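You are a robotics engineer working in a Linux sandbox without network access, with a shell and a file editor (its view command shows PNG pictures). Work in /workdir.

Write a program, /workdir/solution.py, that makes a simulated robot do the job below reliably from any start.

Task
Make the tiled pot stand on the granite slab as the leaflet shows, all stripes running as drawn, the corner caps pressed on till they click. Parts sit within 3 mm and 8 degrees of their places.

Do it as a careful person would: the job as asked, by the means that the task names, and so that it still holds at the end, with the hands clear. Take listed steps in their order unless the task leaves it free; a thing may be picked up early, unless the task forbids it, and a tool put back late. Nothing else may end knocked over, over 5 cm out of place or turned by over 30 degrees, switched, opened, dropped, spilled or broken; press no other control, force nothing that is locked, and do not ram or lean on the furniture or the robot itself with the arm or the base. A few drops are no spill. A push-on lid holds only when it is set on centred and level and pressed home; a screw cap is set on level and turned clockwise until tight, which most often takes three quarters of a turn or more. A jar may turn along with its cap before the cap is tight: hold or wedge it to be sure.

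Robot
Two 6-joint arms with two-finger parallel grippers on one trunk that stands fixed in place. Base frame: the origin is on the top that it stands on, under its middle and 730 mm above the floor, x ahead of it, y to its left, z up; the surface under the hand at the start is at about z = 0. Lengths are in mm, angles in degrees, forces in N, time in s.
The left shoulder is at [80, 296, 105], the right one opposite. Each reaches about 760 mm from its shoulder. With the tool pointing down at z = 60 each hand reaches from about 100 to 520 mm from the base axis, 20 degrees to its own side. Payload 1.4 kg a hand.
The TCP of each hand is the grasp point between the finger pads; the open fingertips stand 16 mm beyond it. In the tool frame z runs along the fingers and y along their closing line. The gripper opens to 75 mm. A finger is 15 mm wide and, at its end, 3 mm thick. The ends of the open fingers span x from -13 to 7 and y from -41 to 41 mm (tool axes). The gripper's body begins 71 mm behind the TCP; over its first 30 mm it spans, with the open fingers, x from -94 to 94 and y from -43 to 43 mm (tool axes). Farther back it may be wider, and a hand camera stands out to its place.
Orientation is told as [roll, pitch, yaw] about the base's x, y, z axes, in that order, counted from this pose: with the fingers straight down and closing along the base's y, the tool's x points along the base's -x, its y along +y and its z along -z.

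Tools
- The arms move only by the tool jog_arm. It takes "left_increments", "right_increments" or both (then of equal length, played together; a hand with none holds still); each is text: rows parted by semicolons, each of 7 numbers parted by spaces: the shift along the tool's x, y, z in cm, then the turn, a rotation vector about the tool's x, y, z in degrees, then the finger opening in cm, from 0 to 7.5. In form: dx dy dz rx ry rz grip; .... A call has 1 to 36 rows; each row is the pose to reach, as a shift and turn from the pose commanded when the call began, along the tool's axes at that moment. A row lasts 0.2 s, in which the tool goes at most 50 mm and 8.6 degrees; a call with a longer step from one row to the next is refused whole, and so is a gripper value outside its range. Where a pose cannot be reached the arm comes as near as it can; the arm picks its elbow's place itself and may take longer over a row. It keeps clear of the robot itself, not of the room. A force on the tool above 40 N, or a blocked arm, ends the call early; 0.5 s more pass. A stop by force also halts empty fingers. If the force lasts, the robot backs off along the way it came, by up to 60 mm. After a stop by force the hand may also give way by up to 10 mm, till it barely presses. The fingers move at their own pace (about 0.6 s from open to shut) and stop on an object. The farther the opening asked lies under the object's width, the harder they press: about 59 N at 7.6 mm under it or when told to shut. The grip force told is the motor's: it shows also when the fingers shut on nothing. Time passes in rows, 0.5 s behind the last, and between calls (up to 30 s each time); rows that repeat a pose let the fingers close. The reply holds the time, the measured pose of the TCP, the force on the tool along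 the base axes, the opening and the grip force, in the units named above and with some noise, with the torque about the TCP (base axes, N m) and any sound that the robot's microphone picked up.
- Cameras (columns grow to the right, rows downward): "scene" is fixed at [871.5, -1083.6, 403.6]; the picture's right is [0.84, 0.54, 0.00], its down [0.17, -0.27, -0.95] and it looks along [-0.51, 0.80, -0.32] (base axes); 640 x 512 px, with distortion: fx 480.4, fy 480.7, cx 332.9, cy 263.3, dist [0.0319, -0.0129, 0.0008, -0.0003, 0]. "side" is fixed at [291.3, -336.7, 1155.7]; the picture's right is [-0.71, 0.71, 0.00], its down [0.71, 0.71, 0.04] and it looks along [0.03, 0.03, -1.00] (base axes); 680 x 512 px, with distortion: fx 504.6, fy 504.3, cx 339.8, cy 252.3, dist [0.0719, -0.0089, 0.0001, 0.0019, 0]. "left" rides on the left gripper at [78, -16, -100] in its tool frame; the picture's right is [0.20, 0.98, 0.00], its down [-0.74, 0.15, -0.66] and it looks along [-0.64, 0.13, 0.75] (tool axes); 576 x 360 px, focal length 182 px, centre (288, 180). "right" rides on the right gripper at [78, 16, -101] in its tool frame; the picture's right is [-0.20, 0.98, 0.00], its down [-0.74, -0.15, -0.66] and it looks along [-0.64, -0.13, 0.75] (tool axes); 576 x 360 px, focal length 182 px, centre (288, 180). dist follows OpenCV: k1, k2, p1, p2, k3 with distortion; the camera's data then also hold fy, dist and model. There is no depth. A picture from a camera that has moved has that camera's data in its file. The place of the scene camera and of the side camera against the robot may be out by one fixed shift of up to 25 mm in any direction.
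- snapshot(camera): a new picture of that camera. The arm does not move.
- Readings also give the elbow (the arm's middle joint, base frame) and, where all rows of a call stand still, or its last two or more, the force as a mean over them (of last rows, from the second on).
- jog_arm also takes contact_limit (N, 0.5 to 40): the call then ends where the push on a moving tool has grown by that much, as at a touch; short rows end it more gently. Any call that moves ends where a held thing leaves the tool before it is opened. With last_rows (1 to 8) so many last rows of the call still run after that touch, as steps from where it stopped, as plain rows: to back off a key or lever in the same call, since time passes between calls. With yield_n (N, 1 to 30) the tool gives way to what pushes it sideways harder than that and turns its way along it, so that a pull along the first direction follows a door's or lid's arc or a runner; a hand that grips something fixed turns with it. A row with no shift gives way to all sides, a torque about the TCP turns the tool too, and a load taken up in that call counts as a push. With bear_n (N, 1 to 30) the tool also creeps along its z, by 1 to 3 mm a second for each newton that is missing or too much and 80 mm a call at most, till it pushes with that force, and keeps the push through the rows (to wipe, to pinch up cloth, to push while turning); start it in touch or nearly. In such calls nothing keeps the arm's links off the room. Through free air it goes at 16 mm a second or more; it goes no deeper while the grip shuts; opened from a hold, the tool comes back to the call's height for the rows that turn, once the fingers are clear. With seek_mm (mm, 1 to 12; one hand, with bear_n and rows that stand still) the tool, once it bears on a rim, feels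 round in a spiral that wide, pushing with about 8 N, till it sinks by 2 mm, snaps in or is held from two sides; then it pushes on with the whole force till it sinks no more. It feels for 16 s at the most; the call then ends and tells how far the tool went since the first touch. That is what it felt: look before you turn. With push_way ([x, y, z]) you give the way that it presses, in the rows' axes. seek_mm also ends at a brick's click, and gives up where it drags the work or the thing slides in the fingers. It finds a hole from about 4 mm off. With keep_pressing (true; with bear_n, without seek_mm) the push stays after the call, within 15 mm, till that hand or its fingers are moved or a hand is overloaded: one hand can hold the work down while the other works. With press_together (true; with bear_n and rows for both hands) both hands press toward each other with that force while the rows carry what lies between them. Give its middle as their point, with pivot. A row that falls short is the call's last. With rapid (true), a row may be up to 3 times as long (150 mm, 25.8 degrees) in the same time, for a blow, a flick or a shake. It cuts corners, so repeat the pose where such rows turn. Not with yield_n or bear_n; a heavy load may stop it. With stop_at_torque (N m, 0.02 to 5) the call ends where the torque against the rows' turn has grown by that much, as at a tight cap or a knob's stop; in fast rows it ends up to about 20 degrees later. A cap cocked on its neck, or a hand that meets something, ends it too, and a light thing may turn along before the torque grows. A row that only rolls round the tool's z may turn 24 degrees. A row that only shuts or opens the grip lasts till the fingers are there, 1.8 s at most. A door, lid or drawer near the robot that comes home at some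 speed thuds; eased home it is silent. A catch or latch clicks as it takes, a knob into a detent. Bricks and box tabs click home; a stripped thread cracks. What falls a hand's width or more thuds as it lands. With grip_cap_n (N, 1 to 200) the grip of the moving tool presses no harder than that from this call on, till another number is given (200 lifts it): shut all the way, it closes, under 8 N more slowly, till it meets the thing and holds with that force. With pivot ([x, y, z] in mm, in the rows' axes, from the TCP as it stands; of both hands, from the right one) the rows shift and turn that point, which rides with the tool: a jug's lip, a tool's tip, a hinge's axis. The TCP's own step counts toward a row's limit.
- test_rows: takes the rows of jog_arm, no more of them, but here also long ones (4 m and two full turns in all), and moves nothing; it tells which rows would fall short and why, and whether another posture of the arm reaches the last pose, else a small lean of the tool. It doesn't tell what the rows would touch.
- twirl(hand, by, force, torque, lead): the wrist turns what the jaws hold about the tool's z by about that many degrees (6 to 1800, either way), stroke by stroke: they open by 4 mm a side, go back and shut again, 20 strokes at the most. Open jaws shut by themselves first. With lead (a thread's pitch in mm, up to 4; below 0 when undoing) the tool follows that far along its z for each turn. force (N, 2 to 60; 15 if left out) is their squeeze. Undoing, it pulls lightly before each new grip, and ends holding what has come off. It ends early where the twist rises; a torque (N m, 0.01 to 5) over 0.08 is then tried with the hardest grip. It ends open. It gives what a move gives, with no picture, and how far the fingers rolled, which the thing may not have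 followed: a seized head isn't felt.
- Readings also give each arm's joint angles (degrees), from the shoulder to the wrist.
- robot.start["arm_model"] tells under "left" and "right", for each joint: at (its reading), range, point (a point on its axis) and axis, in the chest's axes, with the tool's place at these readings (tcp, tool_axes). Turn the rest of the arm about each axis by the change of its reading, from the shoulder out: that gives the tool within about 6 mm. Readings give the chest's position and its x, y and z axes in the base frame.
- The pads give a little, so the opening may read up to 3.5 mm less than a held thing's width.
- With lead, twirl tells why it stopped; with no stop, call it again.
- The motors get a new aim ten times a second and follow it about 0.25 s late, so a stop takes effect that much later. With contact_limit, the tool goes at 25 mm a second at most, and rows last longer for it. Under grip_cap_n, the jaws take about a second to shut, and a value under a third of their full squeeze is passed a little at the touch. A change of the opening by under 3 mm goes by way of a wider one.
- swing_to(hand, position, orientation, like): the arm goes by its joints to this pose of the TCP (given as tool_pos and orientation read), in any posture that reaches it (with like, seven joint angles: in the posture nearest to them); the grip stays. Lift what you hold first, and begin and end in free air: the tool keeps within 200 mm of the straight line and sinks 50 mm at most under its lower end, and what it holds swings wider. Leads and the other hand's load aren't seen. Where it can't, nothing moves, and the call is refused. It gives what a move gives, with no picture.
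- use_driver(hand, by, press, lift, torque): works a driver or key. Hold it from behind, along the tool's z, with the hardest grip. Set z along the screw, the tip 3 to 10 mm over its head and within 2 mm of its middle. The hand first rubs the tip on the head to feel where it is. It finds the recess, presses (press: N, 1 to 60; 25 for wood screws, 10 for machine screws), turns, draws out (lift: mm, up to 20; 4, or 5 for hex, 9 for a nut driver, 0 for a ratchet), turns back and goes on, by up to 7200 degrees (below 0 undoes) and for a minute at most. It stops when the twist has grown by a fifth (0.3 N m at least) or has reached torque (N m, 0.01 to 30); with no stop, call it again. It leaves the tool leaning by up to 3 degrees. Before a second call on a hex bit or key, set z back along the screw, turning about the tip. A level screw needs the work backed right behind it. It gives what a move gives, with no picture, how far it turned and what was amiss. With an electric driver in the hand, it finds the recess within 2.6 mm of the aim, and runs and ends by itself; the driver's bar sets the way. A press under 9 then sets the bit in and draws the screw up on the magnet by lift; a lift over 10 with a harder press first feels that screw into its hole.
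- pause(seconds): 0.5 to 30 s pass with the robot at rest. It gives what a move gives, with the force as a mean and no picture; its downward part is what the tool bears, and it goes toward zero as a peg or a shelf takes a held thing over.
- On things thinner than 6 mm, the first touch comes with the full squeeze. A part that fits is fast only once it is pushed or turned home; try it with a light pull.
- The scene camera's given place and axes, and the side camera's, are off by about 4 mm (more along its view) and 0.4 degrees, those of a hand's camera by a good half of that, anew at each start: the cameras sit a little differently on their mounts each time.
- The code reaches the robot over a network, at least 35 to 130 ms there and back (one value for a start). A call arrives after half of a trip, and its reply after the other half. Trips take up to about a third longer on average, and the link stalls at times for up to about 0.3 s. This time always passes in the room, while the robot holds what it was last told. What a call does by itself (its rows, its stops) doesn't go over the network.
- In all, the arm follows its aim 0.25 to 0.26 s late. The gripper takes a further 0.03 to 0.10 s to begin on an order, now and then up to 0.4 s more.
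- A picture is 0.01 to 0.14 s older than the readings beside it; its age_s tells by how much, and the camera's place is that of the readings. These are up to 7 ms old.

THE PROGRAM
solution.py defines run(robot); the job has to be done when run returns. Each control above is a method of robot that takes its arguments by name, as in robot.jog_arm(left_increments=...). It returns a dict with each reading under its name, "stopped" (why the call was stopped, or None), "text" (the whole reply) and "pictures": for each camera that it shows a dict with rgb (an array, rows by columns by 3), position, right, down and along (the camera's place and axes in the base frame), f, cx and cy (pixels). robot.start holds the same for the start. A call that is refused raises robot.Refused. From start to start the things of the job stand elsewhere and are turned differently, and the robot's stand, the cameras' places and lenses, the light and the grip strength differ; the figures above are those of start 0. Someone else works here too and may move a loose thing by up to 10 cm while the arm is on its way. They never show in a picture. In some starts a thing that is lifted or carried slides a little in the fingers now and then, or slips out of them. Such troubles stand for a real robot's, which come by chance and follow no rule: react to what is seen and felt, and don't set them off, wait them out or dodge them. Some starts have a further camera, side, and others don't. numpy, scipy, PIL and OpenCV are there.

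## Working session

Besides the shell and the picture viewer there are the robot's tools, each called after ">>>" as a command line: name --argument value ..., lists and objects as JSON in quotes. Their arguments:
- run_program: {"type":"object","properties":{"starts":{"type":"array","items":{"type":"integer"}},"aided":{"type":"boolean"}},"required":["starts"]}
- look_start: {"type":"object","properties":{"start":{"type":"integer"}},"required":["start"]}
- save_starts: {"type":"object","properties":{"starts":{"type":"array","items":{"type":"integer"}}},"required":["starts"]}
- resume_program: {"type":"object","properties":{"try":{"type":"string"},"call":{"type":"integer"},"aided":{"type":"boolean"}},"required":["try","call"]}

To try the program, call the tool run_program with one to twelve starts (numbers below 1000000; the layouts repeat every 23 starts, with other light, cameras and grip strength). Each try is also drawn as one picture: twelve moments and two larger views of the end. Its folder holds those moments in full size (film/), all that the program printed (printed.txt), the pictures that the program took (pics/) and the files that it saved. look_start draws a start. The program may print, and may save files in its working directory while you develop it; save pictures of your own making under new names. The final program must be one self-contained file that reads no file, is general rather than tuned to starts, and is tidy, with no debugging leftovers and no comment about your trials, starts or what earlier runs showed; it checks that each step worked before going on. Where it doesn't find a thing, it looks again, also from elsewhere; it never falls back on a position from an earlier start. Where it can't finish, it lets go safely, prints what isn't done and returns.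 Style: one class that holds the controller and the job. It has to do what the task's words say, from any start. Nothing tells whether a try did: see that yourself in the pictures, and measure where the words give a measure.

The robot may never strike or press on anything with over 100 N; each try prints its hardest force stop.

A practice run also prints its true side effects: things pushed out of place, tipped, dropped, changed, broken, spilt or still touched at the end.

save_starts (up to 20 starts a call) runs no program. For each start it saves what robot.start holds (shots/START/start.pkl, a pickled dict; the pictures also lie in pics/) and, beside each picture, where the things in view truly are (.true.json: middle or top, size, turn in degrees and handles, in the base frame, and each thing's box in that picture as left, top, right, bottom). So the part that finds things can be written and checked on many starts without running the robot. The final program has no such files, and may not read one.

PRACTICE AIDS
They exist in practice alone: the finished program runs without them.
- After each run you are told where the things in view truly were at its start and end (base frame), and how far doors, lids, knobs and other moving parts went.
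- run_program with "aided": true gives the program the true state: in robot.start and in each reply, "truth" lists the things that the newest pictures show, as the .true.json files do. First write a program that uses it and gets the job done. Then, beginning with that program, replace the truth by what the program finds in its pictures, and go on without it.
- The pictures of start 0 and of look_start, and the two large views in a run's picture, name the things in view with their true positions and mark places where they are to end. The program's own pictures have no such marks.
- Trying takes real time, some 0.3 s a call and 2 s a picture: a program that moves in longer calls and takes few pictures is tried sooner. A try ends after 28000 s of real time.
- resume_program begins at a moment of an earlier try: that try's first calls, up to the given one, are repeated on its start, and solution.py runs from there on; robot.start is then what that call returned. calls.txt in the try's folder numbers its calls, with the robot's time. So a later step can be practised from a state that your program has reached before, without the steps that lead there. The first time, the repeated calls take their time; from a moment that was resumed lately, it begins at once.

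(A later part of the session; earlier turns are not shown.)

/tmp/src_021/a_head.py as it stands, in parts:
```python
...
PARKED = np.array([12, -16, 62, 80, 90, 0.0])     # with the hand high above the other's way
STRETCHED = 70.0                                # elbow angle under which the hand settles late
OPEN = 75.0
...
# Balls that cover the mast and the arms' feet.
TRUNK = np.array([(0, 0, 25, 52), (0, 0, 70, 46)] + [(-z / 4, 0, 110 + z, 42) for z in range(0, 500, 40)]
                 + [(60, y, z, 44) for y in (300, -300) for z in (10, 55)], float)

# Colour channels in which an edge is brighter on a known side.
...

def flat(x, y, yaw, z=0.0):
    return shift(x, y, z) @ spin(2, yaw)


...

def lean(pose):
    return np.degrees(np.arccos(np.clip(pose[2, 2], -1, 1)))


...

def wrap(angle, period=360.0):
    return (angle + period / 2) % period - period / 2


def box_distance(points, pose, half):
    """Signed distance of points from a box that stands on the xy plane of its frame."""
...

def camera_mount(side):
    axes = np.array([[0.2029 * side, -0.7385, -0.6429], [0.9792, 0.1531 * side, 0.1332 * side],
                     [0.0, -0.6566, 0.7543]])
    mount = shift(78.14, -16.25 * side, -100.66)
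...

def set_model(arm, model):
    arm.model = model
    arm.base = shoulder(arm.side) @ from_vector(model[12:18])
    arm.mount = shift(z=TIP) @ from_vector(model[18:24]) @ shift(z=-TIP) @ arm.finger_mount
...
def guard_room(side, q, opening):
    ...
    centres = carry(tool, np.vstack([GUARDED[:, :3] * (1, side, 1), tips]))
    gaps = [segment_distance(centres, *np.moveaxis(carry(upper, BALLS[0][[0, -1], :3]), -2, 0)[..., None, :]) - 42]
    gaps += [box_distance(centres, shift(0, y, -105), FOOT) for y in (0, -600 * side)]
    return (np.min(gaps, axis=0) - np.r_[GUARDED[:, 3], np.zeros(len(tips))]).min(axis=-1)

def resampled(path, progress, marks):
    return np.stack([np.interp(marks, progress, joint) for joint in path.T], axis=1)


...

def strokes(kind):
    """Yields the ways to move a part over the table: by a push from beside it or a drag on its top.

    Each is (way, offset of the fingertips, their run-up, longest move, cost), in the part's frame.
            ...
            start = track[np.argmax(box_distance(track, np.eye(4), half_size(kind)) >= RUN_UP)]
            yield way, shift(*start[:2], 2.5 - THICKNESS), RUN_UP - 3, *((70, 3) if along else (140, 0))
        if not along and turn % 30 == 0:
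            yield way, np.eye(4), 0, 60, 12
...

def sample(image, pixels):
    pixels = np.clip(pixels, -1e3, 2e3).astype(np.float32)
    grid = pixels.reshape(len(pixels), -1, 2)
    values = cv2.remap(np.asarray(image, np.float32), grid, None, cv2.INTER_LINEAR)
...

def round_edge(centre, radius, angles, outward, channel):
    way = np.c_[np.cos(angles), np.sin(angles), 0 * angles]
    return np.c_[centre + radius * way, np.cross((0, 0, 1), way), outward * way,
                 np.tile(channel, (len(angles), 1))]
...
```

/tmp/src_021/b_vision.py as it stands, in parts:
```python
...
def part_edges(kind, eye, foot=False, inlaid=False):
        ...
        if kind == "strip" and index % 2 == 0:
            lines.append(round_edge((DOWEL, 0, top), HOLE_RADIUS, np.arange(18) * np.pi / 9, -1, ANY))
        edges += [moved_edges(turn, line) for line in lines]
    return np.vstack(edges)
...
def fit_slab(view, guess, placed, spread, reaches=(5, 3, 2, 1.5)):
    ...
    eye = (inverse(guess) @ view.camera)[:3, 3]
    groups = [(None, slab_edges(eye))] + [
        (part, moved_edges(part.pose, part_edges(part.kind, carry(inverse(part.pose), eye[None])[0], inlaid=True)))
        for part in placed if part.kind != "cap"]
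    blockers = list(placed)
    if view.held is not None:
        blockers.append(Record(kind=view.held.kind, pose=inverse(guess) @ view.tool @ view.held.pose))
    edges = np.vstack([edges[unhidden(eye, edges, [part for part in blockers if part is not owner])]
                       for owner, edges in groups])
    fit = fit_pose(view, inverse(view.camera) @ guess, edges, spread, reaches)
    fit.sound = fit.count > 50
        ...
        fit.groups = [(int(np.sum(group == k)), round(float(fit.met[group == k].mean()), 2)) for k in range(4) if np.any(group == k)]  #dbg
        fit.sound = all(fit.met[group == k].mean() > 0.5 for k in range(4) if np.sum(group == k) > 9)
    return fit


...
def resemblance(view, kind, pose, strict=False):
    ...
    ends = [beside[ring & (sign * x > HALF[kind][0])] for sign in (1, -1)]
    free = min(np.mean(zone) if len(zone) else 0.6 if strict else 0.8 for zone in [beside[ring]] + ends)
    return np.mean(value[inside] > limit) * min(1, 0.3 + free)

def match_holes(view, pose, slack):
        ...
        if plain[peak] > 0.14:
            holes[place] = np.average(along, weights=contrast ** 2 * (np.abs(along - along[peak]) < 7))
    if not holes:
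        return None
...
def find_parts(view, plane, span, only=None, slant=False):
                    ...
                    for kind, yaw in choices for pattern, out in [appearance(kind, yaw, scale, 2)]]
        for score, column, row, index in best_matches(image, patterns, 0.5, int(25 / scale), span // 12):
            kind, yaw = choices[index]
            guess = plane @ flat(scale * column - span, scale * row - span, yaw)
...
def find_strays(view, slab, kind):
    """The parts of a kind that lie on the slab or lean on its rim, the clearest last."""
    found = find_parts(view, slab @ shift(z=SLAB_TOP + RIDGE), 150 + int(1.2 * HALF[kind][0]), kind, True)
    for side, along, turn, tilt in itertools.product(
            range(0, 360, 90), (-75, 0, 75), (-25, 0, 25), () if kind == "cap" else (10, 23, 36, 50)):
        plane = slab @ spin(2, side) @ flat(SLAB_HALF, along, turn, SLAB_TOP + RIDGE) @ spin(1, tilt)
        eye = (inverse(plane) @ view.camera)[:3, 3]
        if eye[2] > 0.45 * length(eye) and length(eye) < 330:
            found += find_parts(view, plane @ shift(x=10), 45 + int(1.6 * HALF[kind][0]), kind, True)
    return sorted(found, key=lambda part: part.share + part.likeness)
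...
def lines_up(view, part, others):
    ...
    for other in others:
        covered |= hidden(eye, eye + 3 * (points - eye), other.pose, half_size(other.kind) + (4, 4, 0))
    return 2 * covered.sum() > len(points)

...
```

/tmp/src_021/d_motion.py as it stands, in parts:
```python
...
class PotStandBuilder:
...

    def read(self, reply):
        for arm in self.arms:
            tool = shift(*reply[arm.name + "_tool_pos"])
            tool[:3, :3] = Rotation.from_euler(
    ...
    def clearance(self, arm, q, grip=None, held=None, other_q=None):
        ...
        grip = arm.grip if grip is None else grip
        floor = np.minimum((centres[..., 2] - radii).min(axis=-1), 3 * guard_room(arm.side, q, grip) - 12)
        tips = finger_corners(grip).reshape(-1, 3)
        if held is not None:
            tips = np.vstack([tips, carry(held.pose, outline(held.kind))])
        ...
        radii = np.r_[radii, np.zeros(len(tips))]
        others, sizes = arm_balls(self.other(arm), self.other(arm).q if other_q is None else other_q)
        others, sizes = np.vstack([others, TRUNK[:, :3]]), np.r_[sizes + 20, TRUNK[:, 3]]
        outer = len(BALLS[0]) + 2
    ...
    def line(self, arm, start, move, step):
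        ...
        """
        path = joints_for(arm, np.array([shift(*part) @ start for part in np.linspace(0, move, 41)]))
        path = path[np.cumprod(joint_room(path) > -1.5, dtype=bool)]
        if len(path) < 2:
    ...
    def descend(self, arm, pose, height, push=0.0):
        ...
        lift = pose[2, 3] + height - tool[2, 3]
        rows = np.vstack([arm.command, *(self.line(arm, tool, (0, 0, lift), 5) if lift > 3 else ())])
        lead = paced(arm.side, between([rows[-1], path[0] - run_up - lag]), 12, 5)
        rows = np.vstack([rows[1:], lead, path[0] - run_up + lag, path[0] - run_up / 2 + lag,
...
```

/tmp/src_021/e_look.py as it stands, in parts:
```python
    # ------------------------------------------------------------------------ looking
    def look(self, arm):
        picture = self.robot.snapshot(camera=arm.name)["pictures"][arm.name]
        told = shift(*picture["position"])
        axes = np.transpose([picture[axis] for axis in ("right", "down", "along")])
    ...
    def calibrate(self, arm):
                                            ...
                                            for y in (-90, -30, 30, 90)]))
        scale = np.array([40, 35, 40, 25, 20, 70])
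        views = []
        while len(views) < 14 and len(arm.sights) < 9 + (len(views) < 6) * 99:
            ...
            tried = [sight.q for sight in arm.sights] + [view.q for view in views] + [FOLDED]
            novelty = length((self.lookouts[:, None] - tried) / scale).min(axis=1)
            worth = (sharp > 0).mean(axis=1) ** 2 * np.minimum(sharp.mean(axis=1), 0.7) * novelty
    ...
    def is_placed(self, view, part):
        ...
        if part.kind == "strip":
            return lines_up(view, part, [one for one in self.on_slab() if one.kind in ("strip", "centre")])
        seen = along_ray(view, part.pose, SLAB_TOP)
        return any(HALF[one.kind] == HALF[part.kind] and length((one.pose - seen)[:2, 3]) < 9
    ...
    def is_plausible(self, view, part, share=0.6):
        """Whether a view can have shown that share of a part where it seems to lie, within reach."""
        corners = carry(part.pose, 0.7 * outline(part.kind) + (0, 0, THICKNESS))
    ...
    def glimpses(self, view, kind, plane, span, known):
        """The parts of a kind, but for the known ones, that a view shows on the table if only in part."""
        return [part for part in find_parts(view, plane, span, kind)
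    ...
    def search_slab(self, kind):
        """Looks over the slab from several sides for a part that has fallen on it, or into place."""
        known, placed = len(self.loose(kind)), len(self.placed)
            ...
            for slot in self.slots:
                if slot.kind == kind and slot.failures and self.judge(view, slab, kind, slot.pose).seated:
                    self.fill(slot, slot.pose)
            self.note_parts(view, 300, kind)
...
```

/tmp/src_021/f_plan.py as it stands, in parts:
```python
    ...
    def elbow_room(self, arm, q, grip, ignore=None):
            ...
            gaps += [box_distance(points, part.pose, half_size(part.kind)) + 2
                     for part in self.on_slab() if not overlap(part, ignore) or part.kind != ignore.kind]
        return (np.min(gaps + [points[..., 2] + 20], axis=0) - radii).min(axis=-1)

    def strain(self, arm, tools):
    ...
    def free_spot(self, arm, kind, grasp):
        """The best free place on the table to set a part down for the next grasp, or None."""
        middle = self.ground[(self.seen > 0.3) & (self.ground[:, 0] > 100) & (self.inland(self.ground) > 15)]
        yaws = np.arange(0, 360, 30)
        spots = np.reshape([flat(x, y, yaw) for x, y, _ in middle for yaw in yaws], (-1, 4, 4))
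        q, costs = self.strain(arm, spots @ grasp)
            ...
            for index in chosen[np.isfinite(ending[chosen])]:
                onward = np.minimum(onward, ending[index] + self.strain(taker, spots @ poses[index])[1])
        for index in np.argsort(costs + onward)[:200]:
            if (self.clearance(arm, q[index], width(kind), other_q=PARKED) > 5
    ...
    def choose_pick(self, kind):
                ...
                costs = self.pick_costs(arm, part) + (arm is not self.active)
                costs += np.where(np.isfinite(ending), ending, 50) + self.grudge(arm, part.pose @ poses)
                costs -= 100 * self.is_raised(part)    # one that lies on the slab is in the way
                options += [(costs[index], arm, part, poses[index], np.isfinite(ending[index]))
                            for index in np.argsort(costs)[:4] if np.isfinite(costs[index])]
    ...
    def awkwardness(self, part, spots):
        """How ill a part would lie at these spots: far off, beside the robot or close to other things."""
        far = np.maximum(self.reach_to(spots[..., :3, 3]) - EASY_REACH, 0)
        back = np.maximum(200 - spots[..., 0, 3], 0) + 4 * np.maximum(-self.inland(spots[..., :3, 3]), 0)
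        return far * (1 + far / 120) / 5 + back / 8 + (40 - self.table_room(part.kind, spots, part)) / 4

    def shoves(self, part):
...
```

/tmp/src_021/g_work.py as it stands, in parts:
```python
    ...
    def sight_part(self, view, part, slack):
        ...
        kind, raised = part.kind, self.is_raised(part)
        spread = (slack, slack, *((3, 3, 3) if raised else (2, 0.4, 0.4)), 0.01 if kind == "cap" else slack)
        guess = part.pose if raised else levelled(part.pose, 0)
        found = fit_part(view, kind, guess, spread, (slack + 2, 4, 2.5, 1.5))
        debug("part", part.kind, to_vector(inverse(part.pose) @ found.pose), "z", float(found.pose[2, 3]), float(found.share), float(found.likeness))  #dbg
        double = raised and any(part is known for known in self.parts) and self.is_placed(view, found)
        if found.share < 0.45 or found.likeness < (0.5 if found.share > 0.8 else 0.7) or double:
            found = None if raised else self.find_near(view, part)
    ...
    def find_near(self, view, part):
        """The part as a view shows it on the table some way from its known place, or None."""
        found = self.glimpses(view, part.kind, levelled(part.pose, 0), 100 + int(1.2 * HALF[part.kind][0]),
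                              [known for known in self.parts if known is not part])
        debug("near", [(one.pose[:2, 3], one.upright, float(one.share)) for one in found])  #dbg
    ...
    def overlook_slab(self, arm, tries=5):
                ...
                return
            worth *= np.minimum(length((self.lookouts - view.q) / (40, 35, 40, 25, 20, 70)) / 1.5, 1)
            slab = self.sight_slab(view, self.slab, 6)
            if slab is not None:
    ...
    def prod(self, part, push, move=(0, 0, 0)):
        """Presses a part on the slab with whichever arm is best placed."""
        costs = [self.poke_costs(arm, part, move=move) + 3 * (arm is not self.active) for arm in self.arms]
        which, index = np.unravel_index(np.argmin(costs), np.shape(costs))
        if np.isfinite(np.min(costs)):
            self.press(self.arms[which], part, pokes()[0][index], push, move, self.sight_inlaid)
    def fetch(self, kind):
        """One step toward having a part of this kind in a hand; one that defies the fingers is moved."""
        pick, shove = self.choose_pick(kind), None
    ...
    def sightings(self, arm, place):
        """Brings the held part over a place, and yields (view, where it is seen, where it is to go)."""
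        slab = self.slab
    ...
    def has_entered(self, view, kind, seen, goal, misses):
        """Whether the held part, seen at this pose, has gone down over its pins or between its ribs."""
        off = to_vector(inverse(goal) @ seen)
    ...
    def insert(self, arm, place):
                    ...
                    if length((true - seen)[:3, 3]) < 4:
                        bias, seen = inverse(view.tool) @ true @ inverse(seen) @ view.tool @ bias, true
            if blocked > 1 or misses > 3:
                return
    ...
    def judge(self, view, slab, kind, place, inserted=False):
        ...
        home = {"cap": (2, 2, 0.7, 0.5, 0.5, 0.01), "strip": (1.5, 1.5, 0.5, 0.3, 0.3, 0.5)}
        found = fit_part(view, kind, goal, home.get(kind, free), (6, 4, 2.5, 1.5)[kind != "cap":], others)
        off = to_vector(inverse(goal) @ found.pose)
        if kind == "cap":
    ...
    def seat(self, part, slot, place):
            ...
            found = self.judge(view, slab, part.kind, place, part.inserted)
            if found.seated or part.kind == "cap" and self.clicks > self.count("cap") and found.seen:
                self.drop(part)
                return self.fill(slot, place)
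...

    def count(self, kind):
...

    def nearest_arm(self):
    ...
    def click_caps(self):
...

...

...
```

```bash
cd /workdir/dev; cat > p_tidy.py <<'E'
from sub import *
sub('a_head.py',
('''TRUNK = np.array([(0, 0, 25, 52), (0, 0, 70, 46)] + [(-z / 4, 0, 110 + z, 42) for z in range(0, 500, 40)]
''','''TRUNK = np.array([(0, 0, 25, 52), (0, 0, 70, 46)]
                 + [(-z / 4, 0, 110 + z, 42) for z in range(0, 500, 40)]
'''),
('''def wrap(angle, period=360.0):
    return (angle + period / 2) % period - period / 2


''',''),
('''    gaps = [segment_distance(centres, *np.moveaxis(carry(upper, BALLS[0][[0, -1], :3]), -2, 0)[..., None, :]) - 42]
''','''    bone = carry(upper, BALLS[0][[0, -1], :3])
    gaps = [segment_distance(centres, bone[..., :1, :], bone[..., 1:, :]) - 42]
'''),
('''            yield way, shift(*start[:2], 2.5 - THICKNESS), RUN_UP - 3, *((70, 3) if along else (140, 0))
''','''            farthest, cost = (70, 3) if along else (140, 0)
            yield way, shift(*start[:2], 2.5 - THICKNESS), RUN_UP - 3, farthest, cost
'''),
('''def strokes(kind):
    """Yields the ways to move a part over the table: by a push from beside it or a drag on its top.
''','''def strokes(kind):
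    """Yields the ways to move a part over the table: by a push from beside or a drag on its top.
'''),
('''def flat(x, y, yaw, z=0.0):
''','''def flat(x, y, yaw, z=0.0):
    """A level pose."""
'''),
('''def lean(pose):
''','''def lean(pose):
    """The angle between a frame's z axis and the vertical."""
'''),
('''def camera_mount(side):
''','''def camera_mount(side):
    """The nominal pose of a hand's camera in its tool frame."""
'''),
('''def set_model(arm, model):
''','''def set_model(arm, model):
    """Gives an arm a model, and the places of foot and camera that follow from it."""
'''),
('''def resampled(path, progress, marks):
''','''def resampled(path, progress, marks):
    """The postures at which the progress along a joint path passes the marks."""
'''),
('''def round_edge(centre, radius, angles, outward, channel):
''','''def round_edge(centre, radius, angles, outward, channel):
    """Samples of a level arc, laid out like those of a straight edge."""
'''),
('''def sample(image, pixels):
''','''def sample(image, pixels):
    """An image's values at fractional pixels."""
'''),
)
sub('b_vision.py',
('''            lines.append(round_edge((DOWEL, 0, top), HOLE_RADIUS, np.arange(18) * np.pi / 9, -1, ANY))
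''','''            angles = np.arange(18) * np.pi / 9
            lines.append(round_edge((DOWEL, 0, top), HOLE_RADIUS, angles, -1, ANY))
'''),
('''    groups = [(None, slab_edges(eye))] + [
        (part, moved_edges(part.pose, part_edges(part.kind, carry(inverse(part.pose), eye[None])[0], inlaid=True)))
        for part in placed if part.kind != "cap"]
    blockers = list(placed)
    if view.held is not None:
        blockers.append(Record(kind=view.held.kind, pose=inverse(guess) @ view.tool @ view.held.pose))
    edges = np.vstack([edges[unhidden(eye, edges, [part for part in blockers if part is not owner])]
                       for owner, edges in groups])
''','''    groups, blockers = [(None, slab_edges(eye))], list(placed)
    for part in placed:
        if part.kind != "cap":
            own = part_edges(part.kind, carry(inverse(part.pose), eye[None])[0], inlaid=True)
            groups.append((part, moved_edges(part.pose, own)))
    if view.held is not None:
        blockers.append(Record(kind=view.held.kind,
                               pose=inverse(guess) @ view.tool @ view.held.pose))
    edges = np.vstack([own[unhidden(eye, own, [part for part in blockers if part is not owner])]
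                       for owner, own in groups])
'''),
('''        fit.sound = all(fit.met[group == k].mean() > 0.5 for k in range(4) if np.sum(group == k) > 9)
''','''        fit.sound = all(fit.met[group == k].mean() > 0.5
                        for k in range(4) if np.sum(group == k) > 9)
'''),
('''    free = min(np.mean(zone) if len(zone) else 0.6 if strict else 0.8 for zone in [beside[ring]] + ends)
''','''    unseen = 0.6 if strict else 0.8
    free = min(np.mean(zone) if len(zone) else unseen for zone in [beside[ring]] + ends)
'''),
('''            holes[place] = np.average(along, weights=contrast ** 2 * (np.abs(along - along[peak]) < 7))
''','''            near = np.abs(along - along[peak]) < 7
            holes[place] = np.average(along, weights=contrast ** 2 * near)
'''),
('''        for score, column, row, index in best_matches(image, patterns, 0.5, int(25 / scale), span // 12):
''','''        matches = best_matches(image, patterns, 0.5, int(25 / scale), span // 12)
        for score, column, row, index in matches:
'''),
('''    found = find_parts(view, slab @ shift(z=SLAB_TOP + RIDGE), 150 + int(1.2 * HALF[kind][0]), kind, True)
    for side, along, turn, tilt in itertools.product(
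            range(0, 360, 90), (-75, 0, 75), (-25, 0, 25), () if kind == "cap" else (10, 23, 36, 50)):
        plane = slab @ spin(2, side) @ flat(SLAB_HALF, along, turn, SLAB_TOP + RIDGE) @ spin(1, tilt)
''','''    half, ridge = HALF[kind][0], slab @ shift(z=SLAB_TOP + RIDGE)
    found = find_parts(view, ridge, 150 + int(1.2 * half), kind, slant=True)
    tilts = () if kind == "cap" else (10, 23, 36, 50)
    for side, along, turn, tilt in itertools.product(range(0, 360, 90), (-75, 0, 75),
                                                     (-25, 0, 25), tilts):
        plane = ridge @ spin(2, side) @ flat(SLAB_HALF, along, turn) @ spin(1, tilt)
'''),
('''45 + int(1.6 * HALF[kind][0]), kind, True)''','''45 + int(1.6 * half), kind, slant=True)'''),
('''        covered |= hidden(eye, eye + 3 * (points - eye), other.pose, half_size(other.kind) + (4, 4, 0))
''','''        size = half_size(other.kind) + (4, 4, 0)
        covered |= hidden(eye, eye + 3 * (points - eye), other.pose, size)
'''),
)
sub('d_motion.py',
('''        floor = np.minimum((centres[..., 2] - radii).min(axis=-1), 3 * guard_room(arm.side, q, grip) - 12)
''','''        floor = np.minimum((centres[..., 2] - radii).min(axis=-1),
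                           3 * guard_room(arm.side, q, grip) - 12)
'''),
('''        others, sizes = arm_balls(self.other(arm), self.other(arm).q if other_q is None else other_q)
''','''        other = self.other(arm)
        others, sizes = arm_balls(other, other.q if other_q is None else other_q)
'''),
('''        path = joints_for(arm, np.array([shift(*part) @ start for part in np.linspace(0, move, 41)]))
''','''        tools = np.array([shift(*share) @ start for share in np.linspace(0, move, 41)])
        path = joints_for(arm, tools)
'''),
('''        rows = np.vstack([arm.command, *(self.line(arm, tool, (0, 0, lift), 5) if lift > 3 else ())])
''','''        upward = self.line(arm, tool, (0, 0, lift), 5) if lift > 3 else ()
        rows = np.vstack([arm.command, *upward])
'''),
('''    def read(self, reply):
''','''    def read(self, reply):
        """Takes in a reply: postures, openings, a part that has slipped out, clicks."""
'''),
)
sub('e_look.py',
('''    def look(self, arm):
''','''    def look(self, arm):
        """A view from this arm's hand camera."""
'''),
('''            return lines_up(view, part, [one for one in self.on_slab() if one.kind in ("strip", "centre")])
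''','''            brown = [one for one in self.on_slab() if one.kind in ("strip", "centre")]
            return lines_up(view, part, brown)
'''),
('"""Whether a view can have shown that share of a part where it seems to lie, within reach."""',
 '"""Whether a view can have shown that share of a part at its place, within reach."""'),
('"""The parts of a kind, but for the known ones, that a view shows on the table if only in part."""',
 '"""The unknown parts of a kind that a view shows on the table, if only in part."""'),
('"""Looks over the slab from several sides for a part that has fallen on it, or into place."""',
 '"""Looks over the slab from several sides for a part that has fallen on it."""'),
('''                if slot.kind == kind and slot.failures and self.judge(view, slab, kind, slot.pose).seated:
''','''                if (slot.kind == kind and slot.failures
                        and self.judge(view, slab, kind, slot.pose).seated):
'''),
)
sub('f_plan.py',
('''                     for part in self.on_slab() if not overlap(part, ignore) or part.kind != ignore.kind]
''','''                     for part in self.on_slab()
                     if not overlap(part, ignore) or part.kind != ignore.kind]
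'''),
('''        middle = self.ground[(self.seen > 0.3) & (self.ground[:, 0] > 100) & (self.inland(self.ground) > 15)]
''','''        middle = self.ground[(self.seen > 0.3) & (self.ground[:, 0] > 100)
                             & (self.inland(self.ground) > 15)]
'''),
('''                onward = np.minimum(onward, ending[index] + self.strain(taker, spots @ poses[index])[1])
''','''                strain = self.strain(taker, spots @ poses[index])[1]
                onward = np.minimum(onward, ending[index] + strain)
'''),
('''                costs += np.where(np.isfinite(ending), ending, 50) + self.grudge(arm, part.pose @ poses)
''','''                costs += np.where(np.isfinite(ending), ending, 50)
                costs += self.grudge(arm, part.pose @ poses)
'''),
('''        """How ill a part would lie at these spots: far off, beside the robot or close to other things."""
        far = np.maximum(self.reach_to(spots[..., :3, 3]) - EASY_REACH, 0)
        back = np.maximum(200 - spots[..., 0, 3], 0) + 4 * np.maximum(-self.inland(spots[..., :3, 3]), 0)
        return far * (1 + far / 120) / 5 + back / 8 + (40 - self.table_room(part.kind, spots, part)) / 4
''','''        """How ill a part would lie at these spots: far off, beside the robot or crowded."""
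        places = spots[..., :3, 3]
        far = np.maximum(self.reach_to(places) - EASY_REACH, 0)
        back = np.maximum(200 - places[..., 0], 0) + 4 * np.maximum(-self.inland(places), 0)
        crowded = 40 - self.table_room(part.kind, spots, part)
        return far * (1 + far / 120) / 5 + back / 8 + crowded / 4
'''),
)
sub('g_work.py',
('''        spread = (slack, slack, *((3, 3, 3) if raised else (2, 0.4, 0.4)), 0.01 if kind == "cap" else slack)
''','''        rocking = (3, 3, 3) if raised else (2, 0.4, 0.4)
        spread = (slack, slack, *rocking, 0.01 if kind == "cap" else slack)
'''),
('''        double = raised and any(part is known for known in self.parts) and self.is_placed(view, found)
''','''        double = raised and self.is_placed(view, found)
'''),
('''        found = self.glimpses(view, part.kind, levelled(part.pose, 0), 100 + int(1.2 * HALF[part.kind][0]),
''','''        span = 100 + int(1.2 * HALF[part.kind][0])
        found = self.glimpses(view, part.kind, levelled(part.pose, 0), span,
'''),
('''            worth *= np.minimum(length((self.lookouts - view.q) / (40, 35, 40, 25, 20, 70)) / 1.5, 1)
''','''            worth *= np.minimum(length((self.lookouts - view.q) / UNLIKE) / 1.5, 1)
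'''),
('''        costs = [self.poke_costs(arm, part, move=move) + 3 * (arm is not self.active) for arm in self.arms]
''','''        costs = [self.poke_costs(arm, part, move=move) + 3 * (arm is not self.active)
                 for arm in self.arms]
'''),
('"""One step toward having a part of this kind in a hand; one that defies the fingers is moved."""',
 '"""One step toward holding a part of this kind; one that defies the fingers is moved."""'),
('"""Brings the held part over a place, and yields (view, where it is seen, where it is to go)."""',
 '"""Brings the held part over a place; yields (view, its pose, its goal) at each look."""'),
('"""Whether the held part, seen at this pose, has gone down over its pins or between its ribs."""',
 '"""Whether the held part, seen at this pose, is down over its pins or between its ribs."""'),
('''                        bias, seen = inverse(view.tool) @ true @ inverse(seen) @ view.tool @ bias, true
''','''                        bias = inverse(view.tool) @ true @ inverse(seen) @ view.tool @ bias
                        seen = true
'''),
('''        found = fit_part(view, kind, goal, home.get(kind, free), (6, 4, 2.5, 1.5)[kind != "cap":], others)
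''','''        reaches = (6, 4, 2.5, 1.5) if kind == "cap" else (4, 2.5, 1.5)
        found = fit_part(view, kind, goal, home.get(kind, free), reaches, others)
'''),
('''            if found.seated or part.kind == "cap" and self.clicks > self.count("cap") and found.seen:
''','''            clicked = part.kind == "cap" and self.clicks > self.count("cap")
            if found.seated or clicked and found.seen:
'''),
('"""Presses the placed caps, the latest first, till as many clicks are heard as there are caps."""',
 '"""Presses the placed caps, the latest first, till there has been a click for each."""'),
('''    def count(self, kind):
''','''    def count(self, kind):
        """How many parts of a kind are in their places."""
'''),
)
sub('e_look.py',('''        scale = np.array([40, 35, 40, 25, 20, 70])
''',''),('(self.lookouts[:, None] - tried) / scale','(self.lookouts[:, None] - tried) / UNLIKE'))
sub('a_head.py',('''STRETCHED = 70.0 ''','''UNLIKE = np.array([40, 35, 40, 25, 20, 70])     # changes of the joints that give a fresh view
STRETCHED = 70.0 '''))
E
PYTHONPATH=. python3 p_tidy.py; grep -n "sight_part" src/*.py; for f in src/*.py; do awk 'length>100 && !/#dbg/{print substr(FILENAME,5,1) FNR": "$0}' $f; done; cat rp.py
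```

```text
src/g_work.py:3:    def sight_part(self, view, part, slack):
src/g_work.py:102:        if not self.approach(arm, part, grasp, self.sight_part) or part.upright:
src/g_work.py:113:            if not self.sight_part(view, part, 3) or part.upright:
src/g_work.py:155:        if self.press(arm, part, poke, 3, move, self.sight_part):
src/g_work.py:159:            self.sight_part(self.look(arm), part, 6)
from off import *
import off, copy
off.debug=lambda *a:0
def recs(s,what,batch='015'):
    for r in pickle.load(open(f'rep/{batch}_{s}.pk','rb')):
        if r.what==what:
            r.view.image=cv2.imdecode(r.view.image,1);r.view.clear=cv2.imdecode(r.view.clear,0);r.s=s;yield r
STARTS=(69,70,71,72,73,74,76,77,78,80,81,85)
def draw(v,items,s=2,half=(110,75),at=None):
    im=cv2.resize(np.clip(v.image*1.4,0,255).astype(np.uint8),None,fx=s,fy=s,interpolation=cv2.INTER_CUBIC)
    for kind,P,c in items:
        px=project(carry(inverse(v.camera)@P,outline(kind)+(0,0,11)))
        for u in px: cv2.circle(im,tuple(np.round((u+.5)*s).astype(int)),2,c,-1)
    c=project(carry(inverse(v.camera)@items[0][1],np.zeros((1,3))))[0]
    x=int(np.clip(c[0],half[0],576-half[0]));y=int(np.clip(c[1],half[1],360-half[1]))
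    return im[(y-half[1])*s:(y+half[1])*s,(x-half[0])*s:(x+half[0])*s].copy()
def mkjob(r):
    j=PotStandBuilder.__new__(PotStandBuilder);j.__dict__.update(r.job.__dict__);return j
```

```bash
cd /workdir/dev; cat > p2.py <<'E'
from sub import *
cut('g_work.py','    def work(self):',None,'''    def work(self):
        """Does the whole job; whatever happens, it ends with empty hands and tells what is left."""
        try:
            self.survey()
            for _ in range(3):
                self.assemble()
                self.inspect()
                if not self.slots:
                    break
        except Exception as error:
            print("Stopped:", error)
            debug(_tb.format_exc())  #dbg
        for kind in STEPS:
            missing = sum(slot.kind == kind for slot in self.slots)
            if missing:
                print(f"Not done: {missing} x {NAMES[kind]} not in place")
        if self.clicks < self.count("cap"):
            print("Not done: a corner cap was not heard to click")
        self.withdraw()

    def withdraw(self):
        """Puts down what is held, at worst right where the hand is, and takes the hands away."""
        arm = self.active
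        for _ in range(3):
            if arm.held is not None:
                with suppress(RuntimeError):
                    self.set_down(arm)
        if arm.held is not None:
            tool = tool_pose(arm, arm.q)
            down = self.line(arm, tool, (0, 0, -self.lowest(arm, arm.q)), 4)
            self.play(arm, down, contact_limit=12)
            if arm.held is not None:
                self.release(arm, tool_pose(arm, arm.q) @ arm.held.pose)
        if self.leaflet is not None:
            for arm in self.arms:
                self.park(arm)
''')
E
PYTHONPATH=. python3 p2.py
python3 - <<'E'
s=open('/workdir/dev/harness.py').read()
s=s.replace("class Logged:","class DevLimit(BaseException): pass\nclass Logged:").replace("raise TimeoutError('dev limit')","raise DevLimit('dev limit')").replace("except Exception: print(_tb","except (Exception, DevLimit): print(_tb")
s=s.replace("    for a in job.arms: a.unsure = True\n","    for a in job.arms: a.unsure = True\n    job.survey = lambda: None\n")
s=s.replace("if k != 'robot'}","if k != 'robot' and not callable(v)}")
open('/workdir/dev/harness.py','w').write(s)
E
cat > x_drop.py <<'E'

LIMIT = 2100
def main(job):
    job.survey()
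    rng = np.random.default_rng(int(abs(job.slab[0, 3]) * 1000))
    plan = {'cap': rng.integers(0, 7), 'strip': rng.integers(0, 4), 'centre': rng.integers(0, 2), 'grey': rng.integers(0, 4), 'cream': rng.integers(0, 4)}
    debug('plan', plan)
    plain = job.follow
    def follow(arm, path):
        held = arm.held
        if held is None or plan.get(held.kind) != job.count(held.kind): return plain(arm, path)
        rows = paced(arm.side, path, 36, 7.5)
        local = carry(inverse(job.slab), (tool_pose(arm, rows) @ held.pose)[:, :3, 3])
        over = np.flatnonzero(np.abs(local[:, :2]).max(1) < (150 if held.kind == 'strip' else 120))
        if not len(over): return plain(arm, path)
        k = rng.choice(over); del plan[held.kind]
        rows = np.vstack([rows, rows[-1], rows[-1], rows[-1]])[:k + 3]
        grips = [arm.grip] * k + [width(held.kind) + 6] * 3
        debug('INJECT', held.kind, job.count(held.kind), local[k])
        job.play(arm, rows, grips)
        job.play(arm, np.array([arm.command] * 4), [width(held.kind) + 6] * 2 + [arm.grip] * 2)
        arm.command, arm.unsure = arm.q.copy(), True
        return False
    job.follow = follow
    job.survey = lambda: None
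    job.work()
E
./build.sh x_drop.py; cat > t83.py <<'E'
from off import *
import off
off.debug=lambda *a:None; off.keep=lambda *a:None
# replay check: same commands as logged
d=rundir(sys.argv[1])
class R2(Replay):
    def __getattr__(s,n):
        g=Replay.__getattr__(s,n)
        def f(**k):
            if s.i+1<len(s.L) and s.L[s.i+1][1]!=k: print('differs',s.i+1,n); raise End
            return g(**k)
        return f
R=R2(d); j=PotStandBuilder(R)
exec(open('x_drag.py').read().replace('job.work()','job.survey=lambda:None; job.work()'),off.__dict__)
try: off.main(j)
except End: pass
print(R.i,len(R.L))
E
time python3 t83.py 021_start120
```

```text
2250 ../solution.py
495 496
real	1m52.174s
user	1m48.928s
sys	0m2.532s
```

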